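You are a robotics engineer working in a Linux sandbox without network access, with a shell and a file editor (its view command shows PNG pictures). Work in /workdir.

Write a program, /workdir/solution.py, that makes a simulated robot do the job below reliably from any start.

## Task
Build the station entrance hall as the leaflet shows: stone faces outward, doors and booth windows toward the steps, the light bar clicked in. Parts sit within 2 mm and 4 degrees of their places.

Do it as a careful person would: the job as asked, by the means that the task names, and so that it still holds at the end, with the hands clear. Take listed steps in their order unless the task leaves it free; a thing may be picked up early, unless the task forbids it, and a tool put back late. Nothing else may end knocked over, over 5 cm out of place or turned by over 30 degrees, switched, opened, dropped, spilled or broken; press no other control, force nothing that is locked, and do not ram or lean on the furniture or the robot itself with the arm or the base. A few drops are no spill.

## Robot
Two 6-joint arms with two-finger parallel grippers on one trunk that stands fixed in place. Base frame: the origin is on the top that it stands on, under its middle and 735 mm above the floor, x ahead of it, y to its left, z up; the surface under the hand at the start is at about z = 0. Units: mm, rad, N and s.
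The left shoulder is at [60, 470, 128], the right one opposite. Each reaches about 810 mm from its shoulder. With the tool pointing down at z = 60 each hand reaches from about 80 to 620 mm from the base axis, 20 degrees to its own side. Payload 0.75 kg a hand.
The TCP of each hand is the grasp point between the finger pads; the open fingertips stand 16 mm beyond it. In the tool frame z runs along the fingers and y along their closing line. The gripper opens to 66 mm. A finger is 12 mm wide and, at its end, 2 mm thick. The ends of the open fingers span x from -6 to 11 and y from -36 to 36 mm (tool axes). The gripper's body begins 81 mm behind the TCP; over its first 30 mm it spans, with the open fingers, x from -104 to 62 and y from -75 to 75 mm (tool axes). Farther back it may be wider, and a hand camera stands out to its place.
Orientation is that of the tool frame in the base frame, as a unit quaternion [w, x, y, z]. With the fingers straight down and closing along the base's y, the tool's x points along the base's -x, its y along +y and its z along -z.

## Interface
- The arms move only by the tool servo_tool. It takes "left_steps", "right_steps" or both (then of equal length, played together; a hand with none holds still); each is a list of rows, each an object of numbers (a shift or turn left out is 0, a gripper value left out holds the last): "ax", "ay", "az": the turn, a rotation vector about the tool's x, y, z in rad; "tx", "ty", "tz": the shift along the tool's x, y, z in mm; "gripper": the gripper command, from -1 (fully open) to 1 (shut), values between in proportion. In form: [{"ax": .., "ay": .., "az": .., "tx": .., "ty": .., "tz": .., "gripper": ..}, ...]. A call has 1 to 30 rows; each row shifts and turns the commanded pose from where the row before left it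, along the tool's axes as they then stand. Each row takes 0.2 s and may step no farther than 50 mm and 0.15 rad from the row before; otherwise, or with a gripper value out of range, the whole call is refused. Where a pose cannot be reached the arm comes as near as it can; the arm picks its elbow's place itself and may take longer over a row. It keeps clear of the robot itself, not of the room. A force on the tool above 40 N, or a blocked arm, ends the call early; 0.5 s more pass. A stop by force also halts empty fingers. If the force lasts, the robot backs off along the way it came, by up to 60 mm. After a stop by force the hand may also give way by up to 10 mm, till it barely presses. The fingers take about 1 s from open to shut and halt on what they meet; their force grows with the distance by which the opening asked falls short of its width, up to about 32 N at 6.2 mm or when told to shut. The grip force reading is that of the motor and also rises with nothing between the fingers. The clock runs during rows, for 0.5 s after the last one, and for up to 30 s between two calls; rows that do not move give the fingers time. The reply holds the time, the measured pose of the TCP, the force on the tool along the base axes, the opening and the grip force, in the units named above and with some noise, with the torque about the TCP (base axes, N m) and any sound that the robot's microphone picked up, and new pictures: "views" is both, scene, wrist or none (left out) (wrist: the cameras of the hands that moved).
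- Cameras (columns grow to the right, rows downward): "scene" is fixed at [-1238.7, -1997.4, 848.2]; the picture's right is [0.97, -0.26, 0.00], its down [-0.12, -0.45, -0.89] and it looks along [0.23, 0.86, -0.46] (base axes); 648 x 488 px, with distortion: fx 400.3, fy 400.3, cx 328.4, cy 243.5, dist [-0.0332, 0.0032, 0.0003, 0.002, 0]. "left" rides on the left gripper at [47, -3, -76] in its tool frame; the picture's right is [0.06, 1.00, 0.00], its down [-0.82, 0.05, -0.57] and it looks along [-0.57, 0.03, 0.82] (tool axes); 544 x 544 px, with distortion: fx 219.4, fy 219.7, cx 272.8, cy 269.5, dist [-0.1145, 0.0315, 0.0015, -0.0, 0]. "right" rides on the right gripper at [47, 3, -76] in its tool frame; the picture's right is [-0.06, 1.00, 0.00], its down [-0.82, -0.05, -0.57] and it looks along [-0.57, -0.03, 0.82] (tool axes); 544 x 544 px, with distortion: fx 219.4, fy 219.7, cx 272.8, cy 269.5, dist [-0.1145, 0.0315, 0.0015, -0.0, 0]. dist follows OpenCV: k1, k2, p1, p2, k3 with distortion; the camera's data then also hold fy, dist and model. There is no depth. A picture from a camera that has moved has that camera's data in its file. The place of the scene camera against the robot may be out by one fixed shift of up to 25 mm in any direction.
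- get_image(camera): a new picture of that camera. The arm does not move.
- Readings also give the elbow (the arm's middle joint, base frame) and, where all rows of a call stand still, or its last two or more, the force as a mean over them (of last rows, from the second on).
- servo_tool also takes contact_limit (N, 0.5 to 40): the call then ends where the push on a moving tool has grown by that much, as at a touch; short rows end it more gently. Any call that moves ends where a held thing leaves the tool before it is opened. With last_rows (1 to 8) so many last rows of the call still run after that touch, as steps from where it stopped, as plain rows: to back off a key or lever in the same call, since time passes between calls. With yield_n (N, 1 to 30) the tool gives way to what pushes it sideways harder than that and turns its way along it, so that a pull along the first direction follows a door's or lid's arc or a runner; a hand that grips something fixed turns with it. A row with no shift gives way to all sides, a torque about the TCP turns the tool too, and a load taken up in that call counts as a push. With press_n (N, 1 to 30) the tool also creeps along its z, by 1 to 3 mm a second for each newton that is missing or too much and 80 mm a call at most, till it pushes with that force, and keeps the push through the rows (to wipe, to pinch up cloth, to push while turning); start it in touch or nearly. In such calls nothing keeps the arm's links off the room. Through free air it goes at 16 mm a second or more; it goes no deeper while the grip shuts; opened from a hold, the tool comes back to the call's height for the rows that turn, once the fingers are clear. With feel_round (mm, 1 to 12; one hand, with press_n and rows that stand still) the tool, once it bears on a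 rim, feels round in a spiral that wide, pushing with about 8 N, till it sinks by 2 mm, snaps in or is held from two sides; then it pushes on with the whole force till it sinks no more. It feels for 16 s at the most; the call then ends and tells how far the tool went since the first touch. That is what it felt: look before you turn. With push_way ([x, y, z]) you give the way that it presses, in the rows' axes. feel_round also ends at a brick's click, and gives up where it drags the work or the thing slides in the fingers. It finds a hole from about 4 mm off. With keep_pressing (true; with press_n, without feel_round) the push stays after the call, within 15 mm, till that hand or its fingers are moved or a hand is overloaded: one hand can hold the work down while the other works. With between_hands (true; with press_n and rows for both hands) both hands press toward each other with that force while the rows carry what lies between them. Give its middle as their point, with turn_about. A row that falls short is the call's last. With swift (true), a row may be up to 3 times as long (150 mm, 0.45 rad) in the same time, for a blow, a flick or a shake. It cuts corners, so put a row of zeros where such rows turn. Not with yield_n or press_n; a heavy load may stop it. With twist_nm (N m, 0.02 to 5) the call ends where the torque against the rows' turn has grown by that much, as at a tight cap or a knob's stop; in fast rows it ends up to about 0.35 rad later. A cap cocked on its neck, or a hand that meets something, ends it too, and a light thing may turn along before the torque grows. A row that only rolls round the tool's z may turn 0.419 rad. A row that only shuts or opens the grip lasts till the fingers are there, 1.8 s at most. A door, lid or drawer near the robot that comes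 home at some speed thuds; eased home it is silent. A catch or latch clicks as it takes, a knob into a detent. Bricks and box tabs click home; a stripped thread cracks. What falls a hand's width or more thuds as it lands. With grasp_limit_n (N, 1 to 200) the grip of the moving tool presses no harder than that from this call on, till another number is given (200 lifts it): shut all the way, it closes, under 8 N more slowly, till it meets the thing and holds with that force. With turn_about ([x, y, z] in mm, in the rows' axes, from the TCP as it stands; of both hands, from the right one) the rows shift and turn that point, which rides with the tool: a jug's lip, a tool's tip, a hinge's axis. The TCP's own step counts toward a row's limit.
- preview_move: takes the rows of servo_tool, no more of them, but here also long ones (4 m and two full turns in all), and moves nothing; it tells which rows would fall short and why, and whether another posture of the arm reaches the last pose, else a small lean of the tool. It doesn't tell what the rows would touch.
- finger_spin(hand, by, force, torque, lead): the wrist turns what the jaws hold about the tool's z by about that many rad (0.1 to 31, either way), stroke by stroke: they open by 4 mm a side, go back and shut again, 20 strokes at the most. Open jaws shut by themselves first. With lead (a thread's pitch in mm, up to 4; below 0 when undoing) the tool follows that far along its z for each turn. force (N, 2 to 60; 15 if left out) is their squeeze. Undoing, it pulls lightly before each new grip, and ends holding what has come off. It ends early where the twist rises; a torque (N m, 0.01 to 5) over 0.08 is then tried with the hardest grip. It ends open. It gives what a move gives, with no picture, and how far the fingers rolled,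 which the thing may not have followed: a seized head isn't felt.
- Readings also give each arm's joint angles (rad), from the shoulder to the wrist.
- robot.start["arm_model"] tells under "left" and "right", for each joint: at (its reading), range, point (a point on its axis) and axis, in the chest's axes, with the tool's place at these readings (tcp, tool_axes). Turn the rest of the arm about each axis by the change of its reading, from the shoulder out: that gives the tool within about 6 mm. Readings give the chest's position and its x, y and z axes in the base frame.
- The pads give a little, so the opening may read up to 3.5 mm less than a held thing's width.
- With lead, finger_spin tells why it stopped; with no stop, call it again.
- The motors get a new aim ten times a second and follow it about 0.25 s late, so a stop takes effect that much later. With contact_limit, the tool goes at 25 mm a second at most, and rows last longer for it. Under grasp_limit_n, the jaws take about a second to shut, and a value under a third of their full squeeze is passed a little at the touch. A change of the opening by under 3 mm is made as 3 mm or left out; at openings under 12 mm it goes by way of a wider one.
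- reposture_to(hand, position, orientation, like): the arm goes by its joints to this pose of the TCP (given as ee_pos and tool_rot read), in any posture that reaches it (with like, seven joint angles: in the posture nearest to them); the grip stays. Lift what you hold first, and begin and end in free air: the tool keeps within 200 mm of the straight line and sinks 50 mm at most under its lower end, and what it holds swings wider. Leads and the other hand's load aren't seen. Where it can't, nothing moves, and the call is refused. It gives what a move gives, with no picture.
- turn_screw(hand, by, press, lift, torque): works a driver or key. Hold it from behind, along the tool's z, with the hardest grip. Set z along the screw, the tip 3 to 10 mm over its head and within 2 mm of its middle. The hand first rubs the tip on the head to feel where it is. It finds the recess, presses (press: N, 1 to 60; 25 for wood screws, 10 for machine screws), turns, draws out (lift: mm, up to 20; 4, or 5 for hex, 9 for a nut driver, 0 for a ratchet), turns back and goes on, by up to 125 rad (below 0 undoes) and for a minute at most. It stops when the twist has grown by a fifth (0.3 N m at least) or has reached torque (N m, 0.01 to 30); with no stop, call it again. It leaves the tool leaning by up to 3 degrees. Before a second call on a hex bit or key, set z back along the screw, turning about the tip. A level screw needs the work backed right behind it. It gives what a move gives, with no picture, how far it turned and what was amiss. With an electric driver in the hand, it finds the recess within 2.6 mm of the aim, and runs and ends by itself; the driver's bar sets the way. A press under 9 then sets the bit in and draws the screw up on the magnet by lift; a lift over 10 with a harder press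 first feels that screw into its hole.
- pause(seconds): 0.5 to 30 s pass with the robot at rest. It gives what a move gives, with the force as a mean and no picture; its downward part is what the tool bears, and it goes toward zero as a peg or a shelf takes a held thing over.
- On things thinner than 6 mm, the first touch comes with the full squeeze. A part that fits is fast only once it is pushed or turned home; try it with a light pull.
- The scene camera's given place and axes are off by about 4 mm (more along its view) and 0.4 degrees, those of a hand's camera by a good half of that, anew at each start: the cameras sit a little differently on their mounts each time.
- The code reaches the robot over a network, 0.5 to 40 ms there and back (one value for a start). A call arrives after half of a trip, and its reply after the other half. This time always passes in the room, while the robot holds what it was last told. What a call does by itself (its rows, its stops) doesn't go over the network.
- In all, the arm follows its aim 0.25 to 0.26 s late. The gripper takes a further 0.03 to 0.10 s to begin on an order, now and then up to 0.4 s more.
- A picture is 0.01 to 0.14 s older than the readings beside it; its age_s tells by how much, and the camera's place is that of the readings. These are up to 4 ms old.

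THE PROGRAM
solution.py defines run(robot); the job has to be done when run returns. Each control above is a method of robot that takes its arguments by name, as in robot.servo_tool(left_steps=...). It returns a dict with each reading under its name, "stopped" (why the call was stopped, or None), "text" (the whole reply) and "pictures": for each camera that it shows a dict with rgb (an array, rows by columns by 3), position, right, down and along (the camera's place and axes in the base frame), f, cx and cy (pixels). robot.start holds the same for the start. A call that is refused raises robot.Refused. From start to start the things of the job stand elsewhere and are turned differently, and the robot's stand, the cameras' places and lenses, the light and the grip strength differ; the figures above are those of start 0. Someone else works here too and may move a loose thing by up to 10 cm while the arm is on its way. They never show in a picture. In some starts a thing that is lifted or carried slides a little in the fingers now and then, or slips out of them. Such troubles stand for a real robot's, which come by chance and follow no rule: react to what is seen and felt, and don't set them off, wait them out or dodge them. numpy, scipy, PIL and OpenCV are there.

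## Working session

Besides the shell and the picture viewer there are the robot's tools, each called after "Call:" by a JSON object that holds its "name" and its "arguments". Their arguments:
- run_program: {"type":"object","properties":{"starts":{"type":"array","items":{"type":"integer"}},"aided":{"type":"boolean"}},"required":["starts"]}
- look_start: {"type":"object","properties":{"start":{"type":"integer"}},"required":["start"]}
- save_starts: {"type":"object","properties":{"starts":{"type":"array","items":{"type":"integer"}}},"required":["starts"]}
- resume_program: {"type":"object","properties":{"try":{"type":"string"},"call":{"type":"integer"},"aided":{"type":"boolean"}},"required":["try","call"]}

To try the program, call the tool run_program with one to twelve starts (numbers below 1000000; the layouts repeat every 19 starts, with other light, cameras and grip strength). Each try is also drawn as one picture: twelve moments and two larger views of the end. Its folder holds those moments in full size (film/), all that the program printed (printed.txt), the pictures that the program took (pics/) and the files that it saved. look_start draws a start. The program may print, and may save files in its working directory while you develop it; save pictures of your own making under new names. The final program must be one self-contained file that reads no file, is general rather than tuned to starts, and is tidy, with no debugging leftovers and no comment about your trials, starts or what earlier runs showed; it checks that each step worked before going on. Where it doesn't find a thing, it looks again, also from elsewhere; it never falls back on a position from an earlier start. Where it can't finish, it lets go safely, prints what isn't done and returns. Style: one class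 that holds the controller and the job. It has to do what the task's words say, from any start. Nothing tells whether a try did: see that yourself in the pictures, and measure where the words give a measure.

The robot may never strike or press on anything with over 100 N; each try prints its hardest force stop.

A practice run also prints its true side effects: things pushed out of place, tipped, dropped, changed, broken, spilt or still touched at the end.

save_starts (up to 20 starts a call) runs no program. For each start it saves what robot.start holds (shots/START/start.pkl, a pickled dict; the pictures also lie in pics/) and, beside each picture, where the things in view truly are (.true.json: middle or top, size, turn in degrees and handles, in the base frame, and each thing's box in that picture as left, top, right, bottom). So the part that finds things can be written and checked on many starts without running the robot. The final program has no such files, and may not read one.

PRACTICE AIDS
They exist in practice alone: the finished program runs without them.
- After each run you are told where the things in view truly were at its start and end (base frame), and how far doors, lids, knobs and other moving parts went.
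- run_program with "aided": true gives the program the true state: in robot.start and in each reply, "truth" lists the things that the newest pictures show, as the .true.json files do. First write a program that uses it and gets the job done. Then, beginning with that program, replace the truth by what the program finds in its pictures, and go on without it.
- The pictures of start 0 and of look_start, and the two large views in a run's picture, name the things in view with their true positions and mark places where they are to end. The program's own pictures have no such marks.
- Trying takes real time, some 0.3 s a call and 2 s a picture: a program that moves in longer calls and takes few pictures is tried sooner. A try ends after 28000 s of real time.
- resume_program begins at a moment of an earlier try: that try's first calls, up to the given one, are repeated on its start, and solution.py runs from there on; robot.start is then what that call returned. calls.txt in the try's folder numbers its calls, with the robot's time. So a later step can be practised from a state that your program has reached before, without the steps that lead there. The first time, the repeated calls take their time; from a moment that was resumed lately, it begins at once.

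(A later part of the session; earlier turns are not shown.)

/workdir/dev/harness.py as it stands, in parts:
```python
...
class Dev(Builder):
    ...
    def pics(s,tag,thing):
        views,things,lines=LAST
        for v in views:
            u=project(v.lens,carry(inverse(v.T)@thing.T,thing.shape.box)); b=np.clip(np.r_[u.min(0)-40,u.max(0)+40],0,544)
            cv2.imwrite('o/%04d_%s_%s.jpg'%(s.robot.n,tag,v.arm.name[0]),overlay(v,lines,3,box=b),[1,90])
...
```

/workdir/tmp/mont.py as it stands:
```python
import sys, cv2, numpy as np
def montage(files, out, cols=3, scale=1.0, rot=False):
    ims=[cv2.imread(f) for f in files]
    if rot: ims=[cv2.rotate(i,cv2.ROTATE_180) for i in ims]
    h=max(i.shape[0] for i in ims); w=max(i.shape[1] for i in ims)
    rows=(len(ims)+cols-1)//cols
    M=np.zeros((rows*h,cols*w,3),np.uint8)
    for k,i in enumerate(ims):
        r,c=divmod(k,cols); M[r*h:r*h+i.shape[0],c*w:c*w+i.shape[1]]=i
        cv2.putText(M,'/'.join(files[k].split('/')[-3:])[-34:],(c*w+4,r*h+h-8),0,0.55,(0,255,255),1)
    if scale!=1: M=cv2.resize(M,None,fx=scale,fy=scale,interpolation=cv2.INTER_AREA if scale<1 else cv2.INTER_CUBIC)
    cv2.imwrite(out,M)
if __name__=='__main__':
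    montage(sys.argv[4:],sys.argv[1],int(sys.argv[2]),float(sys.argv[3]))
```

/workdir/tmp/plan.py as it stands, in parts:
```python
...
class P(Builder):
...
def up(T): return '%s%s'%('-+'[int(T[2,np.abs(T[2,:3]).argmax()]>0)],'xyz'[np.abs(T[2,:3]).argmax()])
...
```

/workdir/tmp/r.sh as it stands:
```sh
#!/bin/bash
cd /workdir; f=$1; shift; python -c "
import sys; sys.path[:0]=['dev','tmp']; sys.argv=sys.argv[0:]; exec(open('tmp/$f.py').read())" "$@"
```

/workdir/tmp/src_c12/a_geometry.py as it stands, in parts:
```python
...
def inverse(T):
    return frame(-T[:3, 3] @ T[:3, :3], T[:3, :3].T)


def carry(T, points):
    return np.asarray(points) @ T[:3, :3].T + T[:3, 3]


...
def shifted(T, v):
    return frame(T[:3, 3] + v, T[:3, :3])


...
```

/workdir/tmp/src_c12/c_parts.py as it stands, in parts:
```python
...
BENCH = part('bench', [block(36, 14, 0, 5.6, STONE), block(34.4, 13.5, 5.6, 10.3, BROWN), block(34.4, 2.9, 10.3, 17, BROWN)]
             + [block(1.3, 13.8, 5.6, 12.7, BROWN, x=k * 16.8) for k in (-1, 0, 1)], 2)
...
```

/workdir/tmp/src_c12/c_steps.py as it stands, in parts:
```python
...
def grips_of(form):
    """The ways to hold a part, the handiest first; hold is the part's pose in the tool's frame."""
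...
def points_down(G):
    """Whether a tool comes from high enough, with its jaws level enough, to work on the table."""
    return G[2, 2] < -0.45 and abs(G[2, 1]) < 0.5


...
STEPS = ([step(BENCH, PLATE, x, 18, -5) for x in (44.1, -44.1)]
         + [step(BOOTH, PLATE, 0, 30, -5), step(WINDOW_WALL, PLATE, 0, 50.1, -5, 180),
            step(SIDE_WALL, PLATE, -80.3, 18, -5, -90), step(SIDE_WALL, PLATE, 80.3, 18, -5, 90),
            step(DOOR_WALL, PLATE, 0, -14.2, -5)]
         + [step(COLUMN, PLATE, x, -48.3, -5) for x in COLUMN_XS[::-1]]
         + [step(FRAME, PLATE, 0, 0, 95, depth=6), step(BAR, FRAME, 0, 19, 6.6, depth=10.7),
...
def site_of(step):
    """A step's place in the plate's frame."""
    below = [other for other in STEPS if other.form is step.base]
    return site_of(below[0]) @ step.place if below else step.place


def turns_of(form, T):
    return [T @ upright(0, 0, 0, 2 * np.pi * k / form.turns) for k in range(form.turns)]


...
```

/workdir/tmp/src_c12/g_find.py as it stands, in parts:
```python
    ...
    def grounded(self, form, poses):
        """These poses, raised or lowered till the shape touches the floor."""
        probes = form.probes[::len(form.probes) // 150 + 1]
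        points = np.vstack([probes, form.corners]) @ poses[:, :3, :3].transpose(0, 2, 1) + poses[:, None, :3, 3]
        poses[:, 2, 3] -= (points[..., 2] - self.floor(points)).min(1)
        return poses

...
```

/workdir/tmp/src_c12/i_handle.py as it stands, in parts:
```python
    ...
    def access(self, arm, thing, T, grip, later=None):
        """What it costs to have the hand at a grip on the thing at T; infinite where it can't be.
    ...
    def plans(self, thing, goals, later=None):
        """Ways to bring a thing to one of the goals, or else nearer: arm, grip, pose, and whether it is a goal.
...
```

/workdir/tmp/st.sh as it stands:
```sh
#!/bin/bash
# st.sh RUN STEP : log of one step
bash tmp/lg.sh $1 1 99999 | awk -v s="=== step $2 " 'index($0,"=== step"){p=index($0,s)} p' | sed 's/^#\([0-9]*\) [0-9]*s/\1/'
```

View /workdir/tmp/m.png

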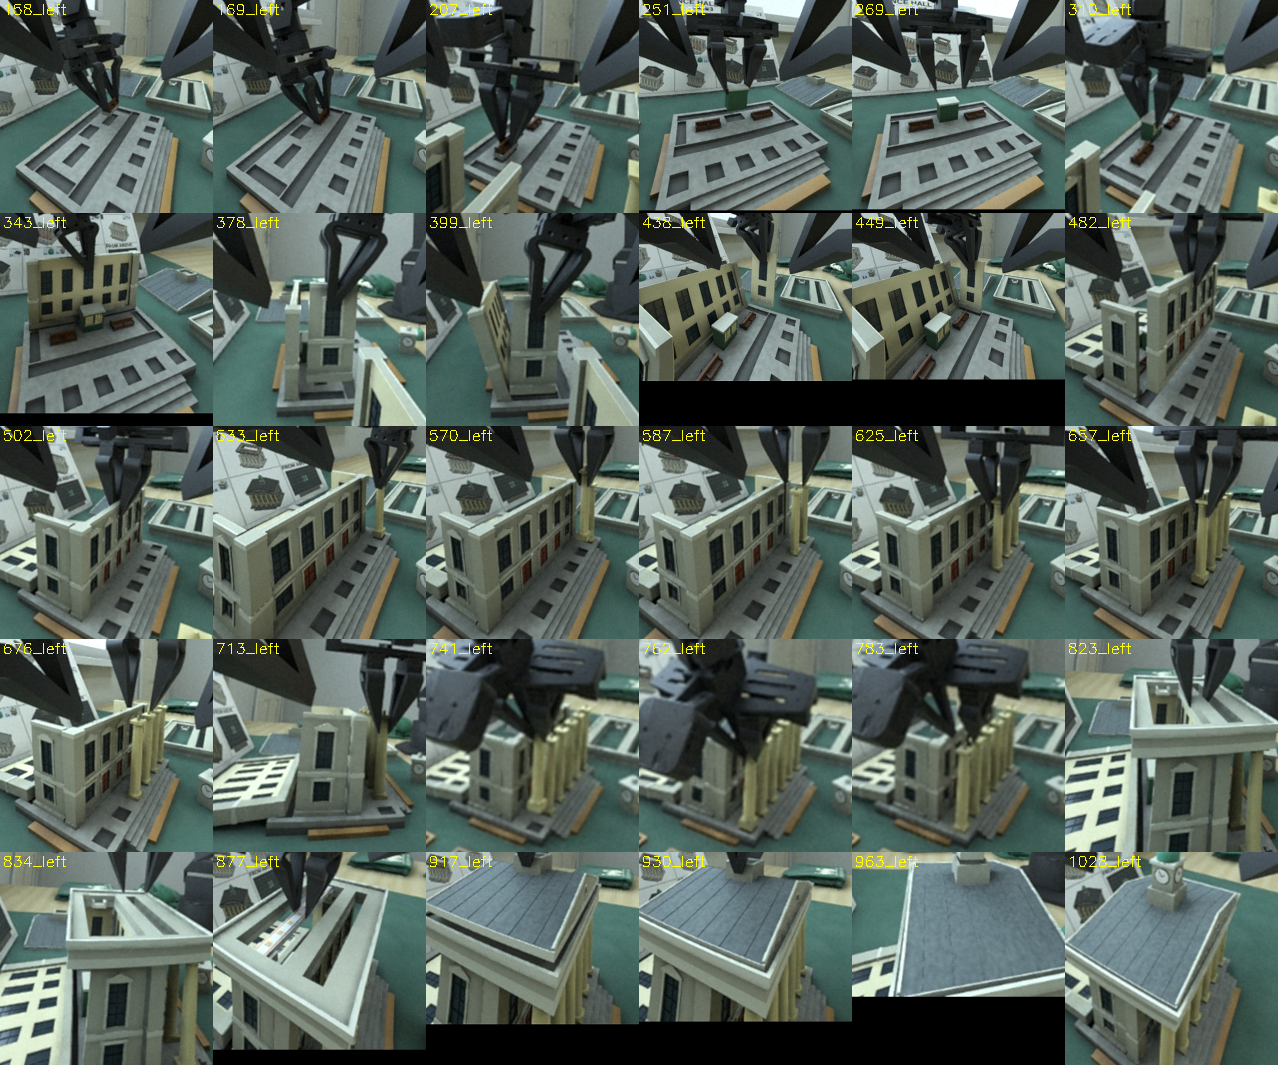

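```bash
cd /workdir && python tmp/seq.py 035_start67 _ 375 412 12 375 -120 60 80; sed -n 345,385p runs/035_start67/calls.txt | tr '\n' ';'
```

```text
345 495.6 s get_image;346 497.9 s servo_tool;347 498.6 s servo_tool;348 499.5 s servo_tool;349 500.2 s servo_tool;350 501.1 s servo_tool;351 501.1 s get_image;352 501.1 s get_image;353 503.3 s servo_tool;354 504.2 s servo_tool;355 505.2 s servo_tool;356 505.9 s servo_tool;357 506.8 s servo_tool;358 507.5 s servo_tool;359 508.4 s servo_tool;360 508.4 s get_image;361 508.4 s get_image;362 510.6 s servo_tool;363 511.5 s servo_tool;364 512.4 s servo_tool;365 513.1 s servo_tool;366 514.2 s servo_tool;367 515.1 s servo_tool;368 515.1 s get_image;369 515.1 s get_image;370 517.1 s servo_tool;371 518.1 s servo_tool;372 519.4 s servo_tool;373 519.4 s get_image;374 519.4 s get_image;375 521.7 s servo_tool;376 521.8 s preview_move;377 526.7 s servo_tool;378 527.9 s servo_tool;379 528.0 s preview_move;380 532.9 s servo_tool;381 532.9 s get_image;382 534.2 s servo_tool;383 534.2 s get_image;384 535.2 s servo_tool;385 536.1 s servo_tool;
```

View /workdir/tmp/m.png

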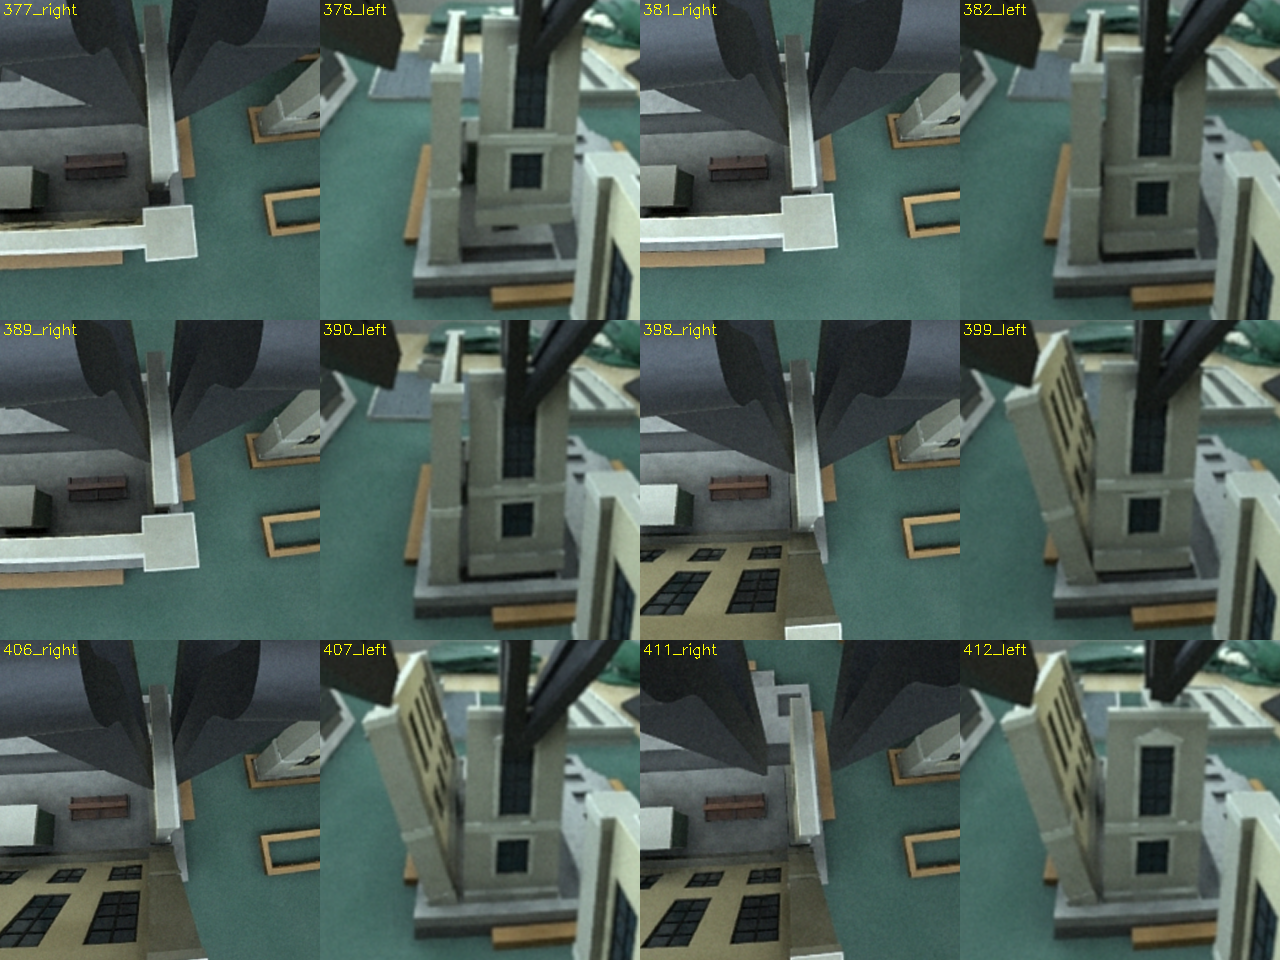

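```bash
cd /workdir && python tmp/seq.py 035_start67 left 380 400 3 375 -120 55 62; cat tmp/pk.sh; cat tmp/sum.py; cat tmp/calls.py; cat tmp/gv.py
```

```text
#!/bin/bash
# pk.sh RUN STEP : pecks of one step, compactly
bash tmp/st.sh $1 $2 | python -c "
import sys,re
o=''
for l in sys.stdin:
    m=re.match(r'(\d+) bring to (\S+) -> \[(\S+) (\S+) (\S+) \| (\S+) (\S+) (\S+)\] F \[ *(\S+) +(\S+) +(\S+?) *\]',l)
    if m: o+=' %s>(%s %s %s)'%(m[2],m[3],m[4],m[5])+('F%d'%float(m[11]) if float(m[11])>3.5 else '')
    elif l.startswith(' at'): o+=' '+re.sub(r'yaw (\S+) tilt \S+ ',r'\1 ',l.strip())
    elif 'gauge' in l: o+='\n'+l.split()[0]+' '+re.search(r'\*\S+',l)[0]
    elif 'refine' not in l: o+='\n'+l.strip()
print(o)"
"""sum.py RUN: one line per step"""
import sys,re,glob
for f in sorted(glob.glob('runs/%s*/log.txt'%sys.argv[1])):
    T=open(f).read(); parts=re.split(r'(?m)^(?=#\d+ \S+ \S+ === step)',T); print('==',f.split('/')[1],re.findall(r'(?m)^.*(?:END.*|set up.*)$',T))
    out=[]
    for p in parts:
        m=re.match(r'#(\d+) \S+ \S+ === step (\d+) (.*)',p)
        if not m: continue
        pecks=len(re.findall(r'bring to [0-9.]+ ->.*\n(?=.*bring to (?:1\.[58]|2\.8|3\.[14]|8\.1|[7-9]\.\d|14\.3) )',p)); g=re.findall(r'gauge n \d+ .*?\*([0-9.]+)/\S+?\(([0-9.]+)\)',p)
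        out.append('%s:%s#%s t%d g%d s%.2f m%.0f'%(m[2],m[3].split()[0][:4],m[1],p.count('taken'),len(g),min([float(a) for a,_ in g]+[1]),max([float(b) for _,b in g]+[0]))+' BAD'*('BAD' in p)
          +''.join('\n      !'+x[:130] for x in re.findall(r'(?m)(?:Trying again: |Setback: |Not done: |STOP/NOTE|REFUSED|^\w*(?:Error|Interrupt|Trouble))(.*)',p)))
    print(' | '.join(out))
"""calls.py RUN a b names..."""
import pickle,glob,sys,numpy as np
L=pickle.load(open(glob.glob('runs/%s/calls.pkl'%sys.argv[1])[0],'rb')); a,b=int(sys.argv[2]),int(sys.argv[3])
for n,k,kw,r in L:
    if a<=n<=b:
        h='left' if any('left' in str(x) for x in kw.items()) else 'right'
        s='%d %s %s'%(n,k[:5],' '.join('%s=%s'%(x[:5],y) for x,y in kw.items()))
        if h+'_ee_pos' in r: s+=' p%s w%.1f F%s'%(np.round(r[h+'_ee_pos'],1).tolist(),r[h+'_grip_width'],np.round(r[h+'_contact_force']).astype(int).tolist())
        for t in r.get('truth') or []:
            if any(w in t['name'] for w in sys.argv[4:]): s+=' |%s %s y%s t%s'%(t['name'][-6:],[float(x) for x in t['centre']],t['yaw'],t['tilt'])
        print(s)
"""gv.py scale cols file[:view[:pad]]... -> raw crops around the part"""
import sys; sys.path[:0]=['dev','tmp']
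from harness import *
from show import show
FORMS={s.form.name:s.form for s in STEPS}
def loadg(f):
    g=restore(f)
    for v in g['views']: v.image=cv2.imdecode(v.jpg,1).astype(np.float32); v.info=None; v.prior=v.T
    return g
def cropof(v,T,form,s,pad=8,gain=1.25,box=None):
    u=project(v.lens,carry(inverse(v.T)@T,form.box if box is None else box)); x0,y0,x1,y1=np.clip(np.r_[u.min(0)-pad,u.max(0)+pad],0,544).astype(int)
    s=min(s,900/max(x1-x0,y1-y0))
    return cv2.resize(np.clip(v.image[y0:y1,x0:x1][::-1,::-1,::-1]*gain,0,255).astype(np.uint8),None,fx=s,fy=s,interpolation=cv2.INTER_CUBIC)
def strip(ims,out='tmp/m.png'):
    h=max(i.shape[0] for i in ims); cv2.imwrite(out,np.hstack([np.pad(i,((0,h-i.shape[0]),(0,4),(0,0))) for i in ims]))
if __name__=='__main__':
    ims=[]
    for a in sys.argv[2:]:
        f,k=a.split(':'); g=loadg(glob.glob('runs/%s*/g/%s*'%tuple(f.split('/')))[0]); ims.append(cropof(g['views'][int(k)],g['T'],FORMS[g['name']],float(sys.argv[1])))
    strip(ims)
```

View /workdir/tmp/m.png

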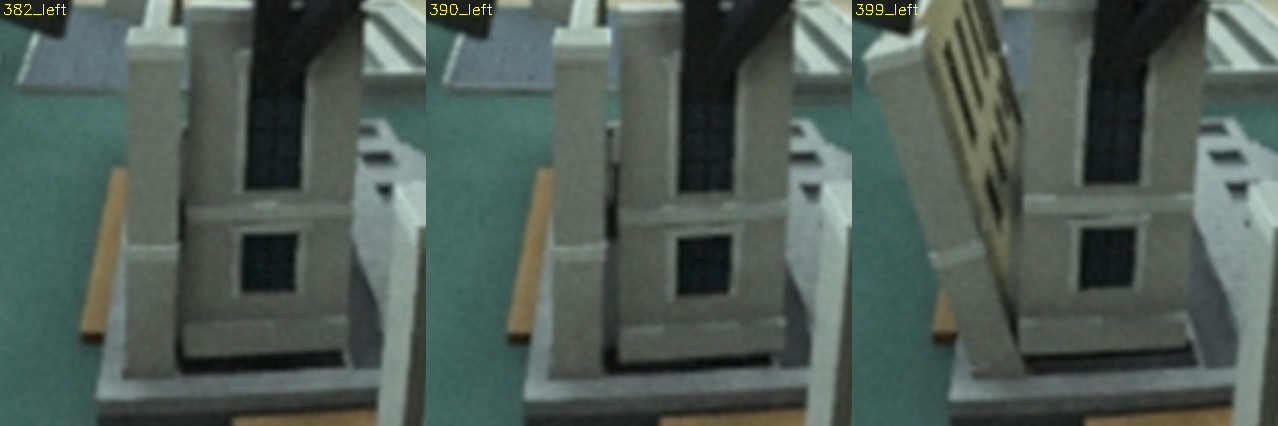

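```bash
cd /workdir && python tmp/seq.py 035_start59 _ 1 260 30 183 -33 15 45
```

```text
(no output)
```

View /workdir/tmp/m.png

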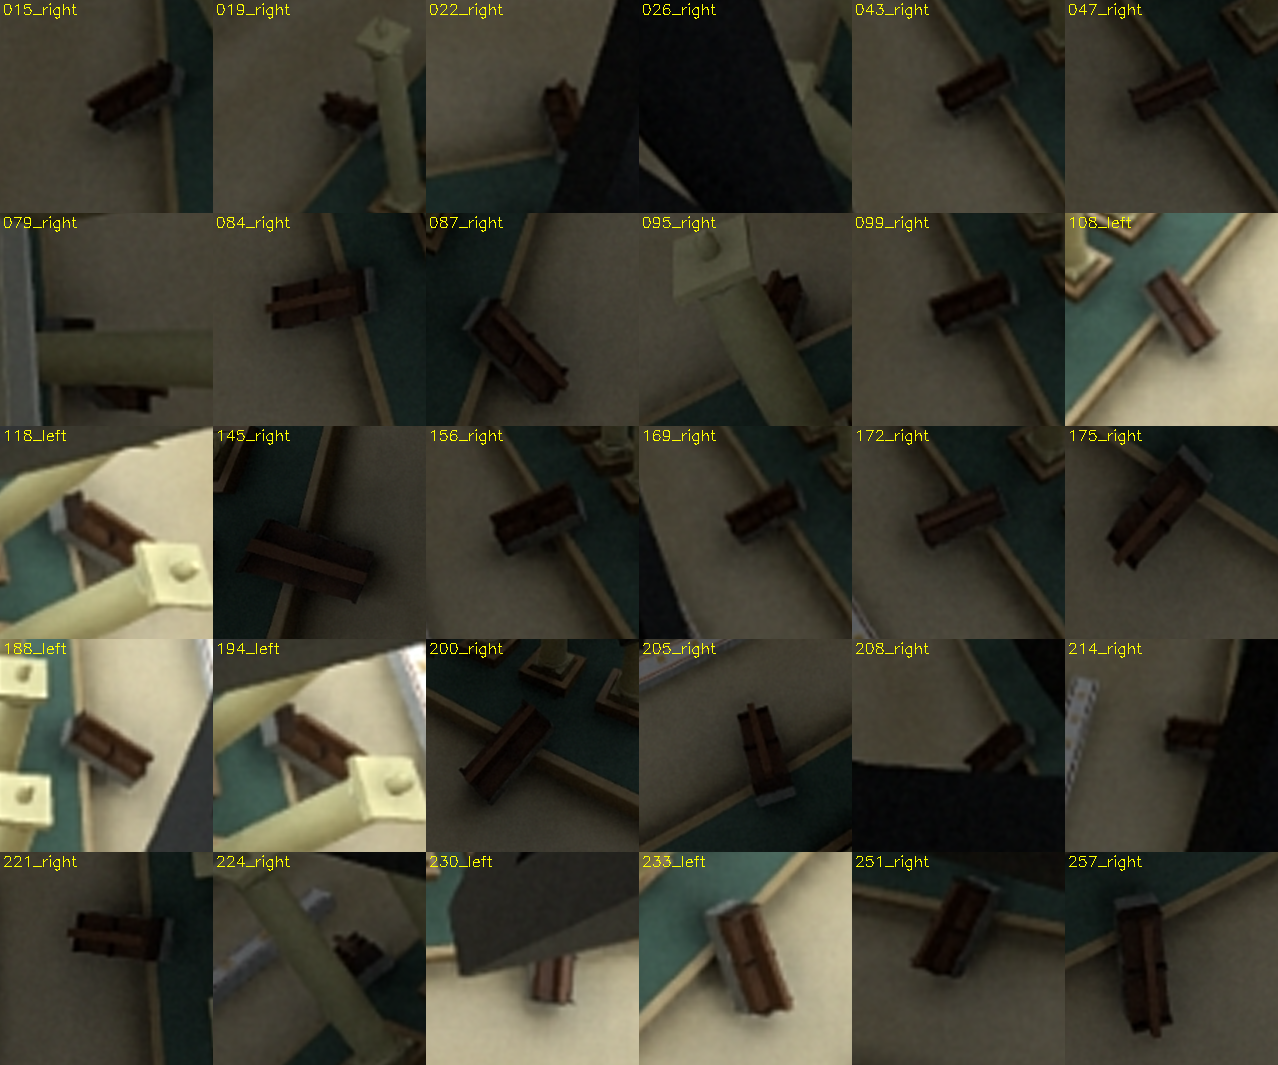

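Call:
{"name": "save_starts", "arguments": {"starts": [1000,1001,1002,1003,1004,1005,1006,1007,1008,1009,1010,1011,1012,1013,1014,1015,1016,1017,1018,1019]}}

```text
shots/1000: start.pkl, pics/000_scene.true.json, pics/000_right.true.json, pics/000_left.true.json
shots/1001: start.pkl, pics/000_scene.true.json, pics/000_right.true.json, pics/000_left.true.json
shots/1002: start.pkl, pics/000_scene.true.json, pics/000_right.true.json, pics/000_left.true.json
shots/1003: start.pkl, pics/000_scene.true.json, pics/000_right.true.json, pics/000_left.true.json
shots/1004: start.pkl, pics/000_scene.true.json, pics/000_right.true.json, pics/000_left.true.json
shots/1005: start.pkl, pics/000_scene.true.json, pics/000_right.true.json, pics/000_left.true.json
shots/1006: start.pkl, pics/000_scene.true.json, pics/000_right.true.json, pics/000_left.true.json
shots/1007: start.pkl, pics/000_scene.true.json, pics/000_right.true.json, pics/000_left.true.json
shots/1008: start.pkl, pics/000_scene.true.json, pics/000_right.true.json, pics/000_left.true.json
shots/1009: start.pkl, pics/000_scene.true.json, pics/000_right.true.json, pics/000_left.true.json
shots/1010: start.pkl, pics/000_scene.true.json, pics/000_right.true.json, pics/000_left.true.json
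shots/1011: start.pkl, pics/000_scene.true.json, pics/000_right.true.json, pics/000_left.true.json
shots/1012: start.pkl, pics/000_scene.true.json, pics/000_right.true.json, pics/000_left.true.json
shots/1013: start.pkl, pics/000_scene.true.json, pics/000_right.true.json, pics/000_left.true.json
shots/1014: start.pkl, pics/000_scene.true.json, pics/000_right.true.json, pics/000_left.true.json
shots/1015: start.pkl, pics/000_scene.true.json, pics/000_right.true.json, pics/000_left.true.json
shots/1016: start.pkl, pics/000_scene.true.json, pics/000_right.true.json, pics/000_left.true.json
shots/1017: start.pkl, pics/000_scene.true.json, pics/000_right.true.json, pics/000_left.true.json
shots/1018: start.pkl, pics/000_scene.true.json, pics/000_right.true.json, pics/000_left.true.json
shots/1019: start.pkl, pics/000_scene.true.json, pics/000_right.true.json, pics/000_left.true.json
```

Call:
{"name": "save_starts", "arguments": {"starts": [1020,1021,1022,1023,1024,1025,1026,1027,1028,1029,1030,1031,1032,1033,1034,1035,1036,1037,1038,1039]}}

```text
shots/1020: start.pkl, pics/000_scene.true.json, pics/000_right.true.json, pics/000_left.true.json
shots/1021: start.pkl, pics/000_scene.true.json, pics/000_right.true.json, pics/000_left.true.json
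shots/1022: start.pkl, pics/000_scene.true.json, pics/000_right.true.json, pics/000_left.true.json
shots/1023: start.pkl, pics/000_scene.true.json, pics/000_right.true.json, pics/000_left.true.json
shots/1024: start.pkl, pics/000_scene.true.json, pics/000_right.true.json, pics/000_left.true.json
shots/1025: start.pkl, pics/000_scene.true.json, pics/000_right.true.json, pics/000_left.true.json
shots/1026: start.pkl, pics/000_scene.true.json, pics/000_right.true.json, pics/000_left.true.json
shots/1027: start.pkl, pics/000_scene.true.json, pics/000_right.true.json, pics/000_left.true.json
shots/1028: start.pkl, pics/000_scene.true.json, pics/000_right.true.json, pics/000_left.true.json
shots/1029: start.pkl, pics/000_scene.true.json, pics/000_right.true.json, pics/000_left.true.json
shots/1030: start.pkl, pics/000_scene.true.json, pics/000_right.true.json, pics/000_left.true.json
shots/1031: start.pkl, pics/000_scene.true.json, pics/000_right.true.json, pics/000_left.true.json
shots/1032: start.pkl, pics/000_scene.true.json, pics/000_right.true.json, pics/000_left.true.json
shots/1033: start.pkl, pics/000_scene.true.json, pics/000_right.true.json, pics/000_left.true.json
shots/1034: start.pkl, pics/000_scene.true.json, pics/000_right.true.json, pics/000_left.true.json
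shots/1035: start.pkl, pics/000_scene.true.json, pics/000_right.true.json, pics/000_left.true.json
shots/1036: start.pkl, pics/000_scene.true.json, pics/000_right.true.json, pics/000_left.true.json
shots/1037: start.pkl, pics/000_scene.true.json, pics/000_right.true.json, pics/000_left.true.json
shots/1038: start.pkl, pics/000_scene.true.json, pics/000_right.true.json, pics/000_left.true.json
shots/1039: start.pkl, pics/000_scene.true.json, pics/000_right.true.json, pics/000_left.true.json
```

Call:
{"name": "save_starts", "arguments": {"starts": [1040,1041,1042,1043,1044,1045,1046,1047,1048,1049,1050,1051,1052,1053,1054,1055,1056,1057,1058,1059]}}

```text
shots/1040: start.pkl, pics/000_scene.true.json, pics/000_right.true.json, pics/000_left.true.json
shots/1041: start.pkl, pics/000_scene.true.json, pics/000_right.true.json, pics/000_left.true.json
shots/1042: start.pkl, pics/000_scene.true.json, pics/000_right.true.json, pics/000_left.true.json
shots/1043: start.pkl, pics/000_scene.true.json, pics/000_right.true.json, pics/000_left.true.json
shots/1044: start.pkl, pics/000_scene.true.json, pics/000_right.true.json, pics/000_left.true.json
shots/1045: start.pkl, pics/000_scene.true.json, pics/000_right.true.json, pics/000_left.true.json
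shots/1046: start.pkl, pics/000_scene.true.json, pics/000_right.true.json, pics/000_left.true.json
shots/1047: start.pkl, pics/000_scene.true.json, pics/000_right.true.json, pics/000_left.true.json
shots/1048: start.pkl, pics/000_scene.true.json, pics/000_right.true.json, pics/000_left.true.json
shots/1049: start.pkl, pics/000_scene.true.json, pics/000_right.true.json, pics/000_left.true.json
shots/1050: start.pkl, pics/000_scene.true.json, pics/000_right.true.json, pics/000_left.true.json
shots/1051: start.pkl, pics/000_scene.true.json, pics/000_right.true.json, pics/000_left.true.json
shots/1052: start.pkl, pics/000_scene.true.json, pics/000_right.true.json, pics/000_left.true.json
shots/1053: start.pkl, pics/000_scene.true.json, pics/000_right.true.json, pics/000_left.true.json
shots/1054: start.pkl, pics/000_scene.true.json, pics/000_right.true.json, pics/000_left.true.json
shots/1055: start.pkl, pics/000_scene.true.json, pics/000_right.true.json, pics/000_left.true.json
shots/1056: start.pkl, pics/000_scene.true.json, pics/000_right.true.json, pics/000_left.true.json
shots/1057: start.pkl, pics/000_scene.true.json, pics/000_right.true.json, pics/000_left.true.json
shots/1058: start.pkl, pics/000_scene.true.json, pics/000_right.true.json, pics/000_left.true.json
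shots/1059: start.pkl, pics/000_scene.true.json, pics/000_right.true.json, pics/000_left.true.json
```

Call:
{"name": "save_starts", "arguments": {"starts": [1060,1061,1062,1063,1064,1065,1066,1067,1068,1069,1070,1071,1072,1073,1074,1075,1076,1077,1078,1079]}}

```text
shots/1060: start.pkl, pics/000_scene.true.json, pics/000_right.true.json, pics/000_left.true.json
shots/1061: start.pkl, pics/000_scene.true.json, pics/000_right.true.json, pics/000_left.true.json
shots/1062: start.pkl, pics/000_scene.true.json, pics/000_right.true.json, pics/000_left.true.json
shots/1063: start.pkl, pics/000_scene.true.json, pics/000_right.true.json, pics/000_left.true.json
shots/1064: start.pkl, pics/000_scene.true.json, pics/000_right.true.json, pics/000_left.true.json
shots/1065: start.pkl, pics/000_scene.true.json, pics/000_right.true.json, pics/000_left.true.json
shots/1066: start.pkl, pics/000_scene.true.json, pics/000_right.true.json, pics/000_left.true.json
shots/1067: start.pkl, pics/000_scene.true.json, pics/000_right.true.json, pics/000_left.true.json
shots/1068: start.pkl, pics/000_scene.true.json, pics/000_right.true.json, pics/000_left.true.json
shots/1069: start.pkl, pics/000_scene.true.json, pics/000_right.true.json, pics/000_left.true.json
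shots/1070: start.pkl, pics/000_scene.true.json, pics/000_right.true.json, pics/000_left.true.json
shots/1071: start.pkl, pics/000_scene.true.json, pics/000_right.true.json, pics/000_left.true.json
shots/1072: start.pkl, pics/000_scene.true.json, pics/000_right.true.json, pics/000_left.true.json
shots/1073: start.pkl, pics/000_scene.true.json, pics/000_right.true.json, pics/000_left.true.json
shots/1074: start.pkl, pics/000_scene.true.json, pics/000_right.true.json, pics/000_left.true.json
shots/1075: start.pkl, pics/000_scene.true.json, pics/000_right.true.json, pics/000_left.true.json
shots/1076: start.pkl, pics/000_scene.true.json, pics/000_right.true.json, pics/000_left.true.json
shots/1077: start.pkl, pics/000_scene.true.json, pics/000_right.true.json, pics/000_left.true.json
shots/1078: start.pkl, pics/000_scene.true.json, pics/000_right.true.json, pics/000_left.true.json
shots/1079: start.pkl, pics/000_scene.true.json, pics/000_right.true.json, pics/000_left.true.json
```

Call:
{"name": "save_starts", "arguments": {"starts": [1080,1081,1082,1083,1084,1085,1086,1087,1088,1089,1090,1091,1092,1093,1094,1095,1096,1097,1098,1099]}}

```text
shots/1080: start.pkl, pics/000_scene.true.json, pics/000_right.true.json, pics/000_left.true.json
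shots/1081: start.pkl, pics/000_scene.true.json, pics/000_right.true.json, pics/000_left.true.json
shots/1082: start.pkl, pics/000_scene.true.json, pics/000_right.true.json, pics/000_left.true.json
shots/1083: start.pkl, pics/000_scene.true.json, pics/000_right.true.json, pics/000_left.true.json
shots/1084: start.pkl, pics/000_scene.true.json, pics/000_right.true.json, pics/000_left.true.json
shots/1085: start.pkl, pics/000_scene.true.json, pics/000_right.true.json, pics/000_left.true.json
shots/1086: start.pkl, pics/000_scene.true.json, pics/000_right.true.json, pics/000_left.true.json
shots/1087: start.pkl, pics/000_scene.true.json, pics/000_right.true.json, pics/000_left.true.json
shots/1088: start.pkl, pics/000_scene.true.json, pics/000_right.true.json, pics/000_left.true.json
shots/1089: start.pkl, pics/000_scene.true.json, pics/000_right.true.json, pics/000_left.true.json
shots/1090: start.pkl, pics/000_scene.true.json, pics/000_right.true.json, pics/000_left.true.json
shots/1091: start.pkl, pics/000_scene.true.json, pics/000_right.true.json, pics/000_left.true.json
shots/1092: start.pkl, pics/000_scene.true.json, pics/000_right.true.json, pics/000_left.true.json
shots/1093: start.pkl, pics/000_scene.true.json, pics/000_right.true.json, pics/000_left.true.json
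shots/1094: start.pkl, pics/000_scene.true.json, pics/000_right.true.json, pics/000_left.true.json
shots/1095: start.pkl, pics/000_scene.true.json, pics/000_right.true.json, pics/000_left.true.json
shots/1096: start.pkl, pics/000_scene.true.json, pics/000_right.true.json, pics/000_left.true.json
shots/1097: start.pkl, pics/000_scene.true.json, pics/000_right.true.json, pics/000_left.true.json
shots/1098: start.pkl, pics/000_scene.true.json, pics/000_right.true.json, pics/000_left.true.json
shots/1099: start.pkl, pics/000_scene.true.json, pics/000_right.true.json, pics/000_left.true.json
```

```bash
cd /workdir
cat > tmp/cams.py <<'EOF'
import cv2,numpy as np,glob,sys
R=[]
for n in list(range(1000,1100))+[59,57,67]:
    for s in('right','left'):
        f=f'shots/{n}/pics/000_{s}.png' if n>=1000 else f'runs/035_start{n}/pics/000_{s}.png'
        im=cv2.imread(f)[...,::-1].astype(np.float32); L=np.log(im+4)
        rg,bg=L[...,0]-L[...,1],L[...,2]-L[...,1]; m=(rg<-.2)&(bg>-.3)&(bg<.05)&(im[...,1]>15); m[330:]=0
        m=cv2.erode(m.astype(np.uint8),np.ones((7,7)))>0
        g=im.mean(2); hp=g-cv2.GaussianBlur(g,(0,0),2)
        if m.sum()<500: continue
        gr=np.hypot(cv2.Sobel(g,5,1,0),cv2.Sobel(g,5,0,1)); g2=cv2.GaussianBlur(g,(0,0),1.5); gr2=np.hypot(cv2.Sobel(g2,5,1,0),cv2.Sobel(g2,5,0,1)); k=gr2>np.percentile(gr2,98)
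        R.append((n,s,*np.median(im[m],0),np.median(rg[m]),np.median(bg[m]),hp[m].std(),(im.max(2)[:330]>=254).mean(),gr[k].mean()/gr2[k].mean()))
A=np.array([r[2:] for r in R]); np.set_printoptions(precision=2,suppress=True,linewidth=150)
print(len(R),'r g b rg bg noise sat sharp'); print(np.percentile(A,[0,2,5,10,25,50,75,90,95,98,100],axis=0))
for k,name in((1,'g'),(3,'rg'),(4,'bg'),(5,'noise'),(7,'sharp')):
    o=np.argsort(A[:,k]); print(name,'low',[(R[i][0],R[i][1][0],round(float(A[i,k]),2)) for i in o[:7]]); print(name,'high',[(R[i][0],R[i][1][0],round(float(A[i,k]),2)) for i in o[::-1][:7]])
EOF
python tmp/cams.py
```

```text
201 r g b rg bg noise sat sharp
[[ 23.    36.    33.    -0.56  -0.17   0.63   0.     1.44]
 [ 50.    73.    65.    -0.38  -0.14   0.84   0.     1.46]
 [ 55.    79.    72.    -0.38  -0.14   0.91   0.     1.48]
 [ 60.    84.    76.    -0.36  -0.13   0.99   0.     1.51]
 [ 63.    91.    81.    -0.35  -0.11   1.21   0.     1.59]
 [ 68.    96.    87.    -0.33  -0.1    1.52   0.     1.69]
 [ 74.   104.    94.    -0.31  -0.09   1.88   0.     1.78]
 [ 78.   110.   101.    -0.3   -0.08   2.22   0.     1.86]
 [ 80.   115.   104.    -0.28  -0.07   2.33   0.01   1.87]
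 [ 87.   122.   108.    -0.27  -0.05   2.49   0.01   1.93]
 [ 91.   130.   117.    -0.24   0.02   7.94   0.03   1.98]]
g low [(59, 'r', 36.0), (1020, 'l', 65.0), (1078, 'l', 67.0), (1035, 'l', 67.0), (1026, 'l', 73.0), (1077, 'r', 73.0), (1028, 'l', 77.0)]
g high [(1074, 'r', 130.0), (1088, 'r', 129.0), (1098, 'r', 125.0), (1095, 'r', 124.0), (1046, 'r', 122.0), (1034, 'l', 119.0), (1069, 'r', 117.0)]
rg low [(1052, 'r', -0.56), (1089, 'r', -0.4), (1083, 'r', -0.4), (1084, 'r', -0.39), (1051, 'r', -0.38), (67, 'l', -0.38), (59, 'r', -0.38)]
rg high [(1080, 'l', -0.24), (1072, 'r', -0.25), (1055, 'r', -0.26), (1049, 'r', -0.27), (1075, 'r', -0.27), (1034, 'l', -0.27), (1054, 'l', -0.28)]
bg low [(1072, 'r', -0.17), (1080, 'l', -0.17), (1049, 'r', -0.15), (1079, 'l', -0.15), (1055, 'r', -0.14), (1038, 'r', -0.14), (1049, 'l', -0.14)]
bg high [(1052, 'r', 0.02), (1073, 'r', -0.04), (1084, 'r', -0.04), (1036, 'l', -0.05), (1037, 'r', -0.05), (1083, 'r', -0.06), (1036, 'r', -0.06)]
noise low [(1096, 'l', 0.63), (1043, 'l', 0.76), (1003, 'l', 0.76), (1001, 'l', 0.82), (1010, 'l', 0.84), (1005, 'l', 0.84), (1067, 'l', 0.84)]
noise high [(1052, 'r', 7.94), (1042, 'r', 2.63), (1005, 'r', 2.58), (1004, 'r', 2.52), (1053, 'r', 2.49), (1021, 'r', 2.37), (1075, 'l', 2.36)]
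sharp low [(1047, 'r', 1.44), (1062, 'l', 1.44), (1018, 'r', 1.45), (1069, 'r', 1.46), (1090, 'r', 1.46), (1045, 'l', 1.46), (1021, 'r', 1.46)]
sharp high [(1032, 'l', 1.98), (1031, 'l', 1.95), (1040, 'l', 1.95), (1042, 'r', 1.93), (1088, 'r', 1.93), (1002, 'r', 1.91), (1092, 'l', 1.9)]
```

```bash
cd /workdir && python tmp/mont.py tmp/m.png 4 0.6 runs/035_start59/pics/000_right.png runs/035_start59/pics/000_left.png runs/035_start59/pics/006_right.png runs/035_start59/pics/1*5_right.png | true; python tmp/mont.py tmp/m.png 4 0.6 runs/035_start59/pics/000_right.png runs/035_start59/pics/000_left.png runs/035_start59/pics/015_right.png runs/035_start59/pics/257_right.png shots/1052/pics/000_right.png shots/1074/pics/000_right.png shots/1020/pics/000_left.png shots/1080/pics/000_left.png; python - <<'EOF'
import cv2,numpy as np,glob,os
for run in ('035_start59','035_start57'):
  for s in('right','left'):
    F=sorted(glob.glob(f'/workdir/runs/{run}/pics/*{s}.png'),key=lambda f:int(os.path.basename(f).split('_')[0])); o=[]
    for f in F[:14]+F[14::max(1,len(F)//14)]:
        im=cv2.imread(f)[...,::-1].astype(np.float32); L=np.log(im+4)
        rg,bg=L[...,0]-L[...,1],L[...,2]-L[...,1]; m=(rg<-.2)&(bg>-.3)&(bg<.05)&(im[...,1]>15); m[330:]=0
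        o.append(int(np.median(im[m][:,1])) if m.sum()>2000 else -1)
    print(run,s,o)
EOF
```

```text
035_start59 right [34, 34, 36, 34, 33, 36, 32, 32, 33, 32, 31, 35, 36, 30, 31, 38, 30, 34, 31, 33, 36, 32, 31, 30, 32, 32, 35, 30]
035_start59 left [88, 102, 107, 97, 93, 89, 88, 93, 88, 92, 81, 93, 85, 85, 87, 89, 98, 89, 98, 87, 105, 85, 96, 99, 81, 92, 96, 86]
035_start57 right [94, 92, 90, 104, 95, 94, 95, 93, 113, 99, 94, 95, 101, 85, 83, 96, 104, 100, 70, 84, 95, 97, 100, 90, -1, 85, 100, 95]
035_start57 left [95, 104, 107, 103, 98, 109, 108, 105, 96, 100, 95, 99, 109, 109, 105, 109, 104, 111, 108, 100, 101, 98, 108, 100, 107, 114, 110]
```

View /workdir/tmp/m.png

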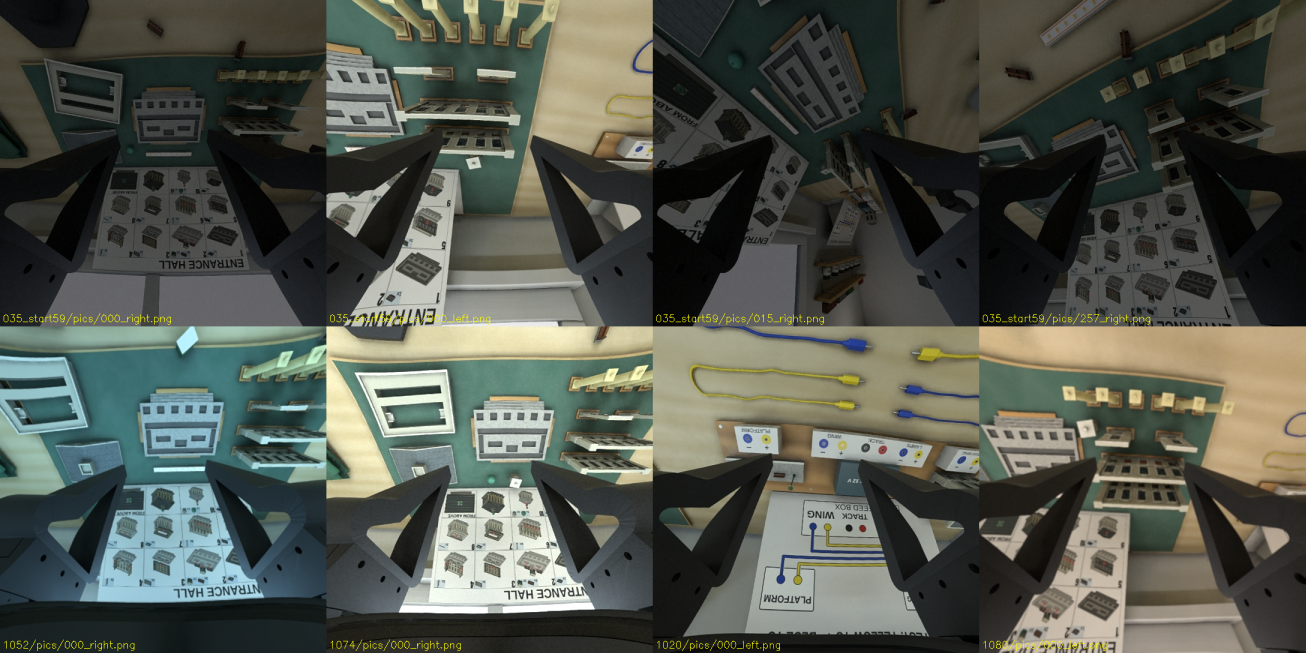

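```bash
cd /workdir && cat > tmp/t2.py <<'EOF'
from plan import *
for dz in (0,-.5,-1,-1.5,1):
    b=P(8); b.out=''
    B=[t for t in b.things if t.shape is BENCH]
    if dz==0: print([(carry(t.T,BENCH.middle).round(1),up(t.T)) for t in B])
    t=[t for t in B if t.T[2,2]<.5][0]; t.T=b.grounded(BENCH,t.T[None].copy())[0]; t.T=shifted(t.T,Z*dz)
    G=[g for g in grips_of(BENCH) if points_down(inverse(g.hold)) and points_down(t.T@inverse(g.hold))]
    ok=[(round(g.cost,1),round(b.access(b.right,t,t.T,g),1),round(np.degrees(np.arccos(-(t.T@inverse(g.hold))[2,2])))) for g in G]
    print(dz,len(G),[o for o in ok if o[1]<np.inf])
    goals=turns_of(BENCH,b.plate.T@site_of(STEPS[0]))
    for arm,g,T,final in islice(b.plans(t,goals),3): print('   ',arm.name,round(g.cost,1),T[:3,3].round(),up(T),final)
EOF
time bash tmp/r.sh t2
```

```text
[(array([ 162.4, -171.9,    6.6]), '+y'), (array([ 136.6, -361.8,    8.9]), '+z')]
0 18 []
    right 3.0 [ 138. -253.    8.] +y False
    right 3.0 [ 138. -253.    8.] +y False
    right 3.0 [ 138. -253.    8.] +y False
-0.5 18 []
    right 3.0 [ 138. -253.    8.] +y False
    right 3.0 [ 138. -253.    8.] +y False
    right 3.0 [ 138. -253.    8.] +y False
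-1 18 []
    right 3.0 [ 138. -253.    8.] +y False
    right 3.0 [ 138. -253.    8.] +y False
    right 3.0 [ 138. -253.    8.] +y False
-1.5 18 []
    right 3.0 [ 138. -253.    8.] +y False
    right 3.0 [ 138. -253.    8.] +y False
    right 3.0 [ 138. -253.    8.] +y False
1 18 []
    right 3.0 [ 138. -253.    8.] +y False
    right 3.0 [ 138. -253.    8.] +y False
    right 3.0 [ 138. -253.    8.] +y False
real	0m14.534s
user	0m13.979s
sys	0m0.504s
```

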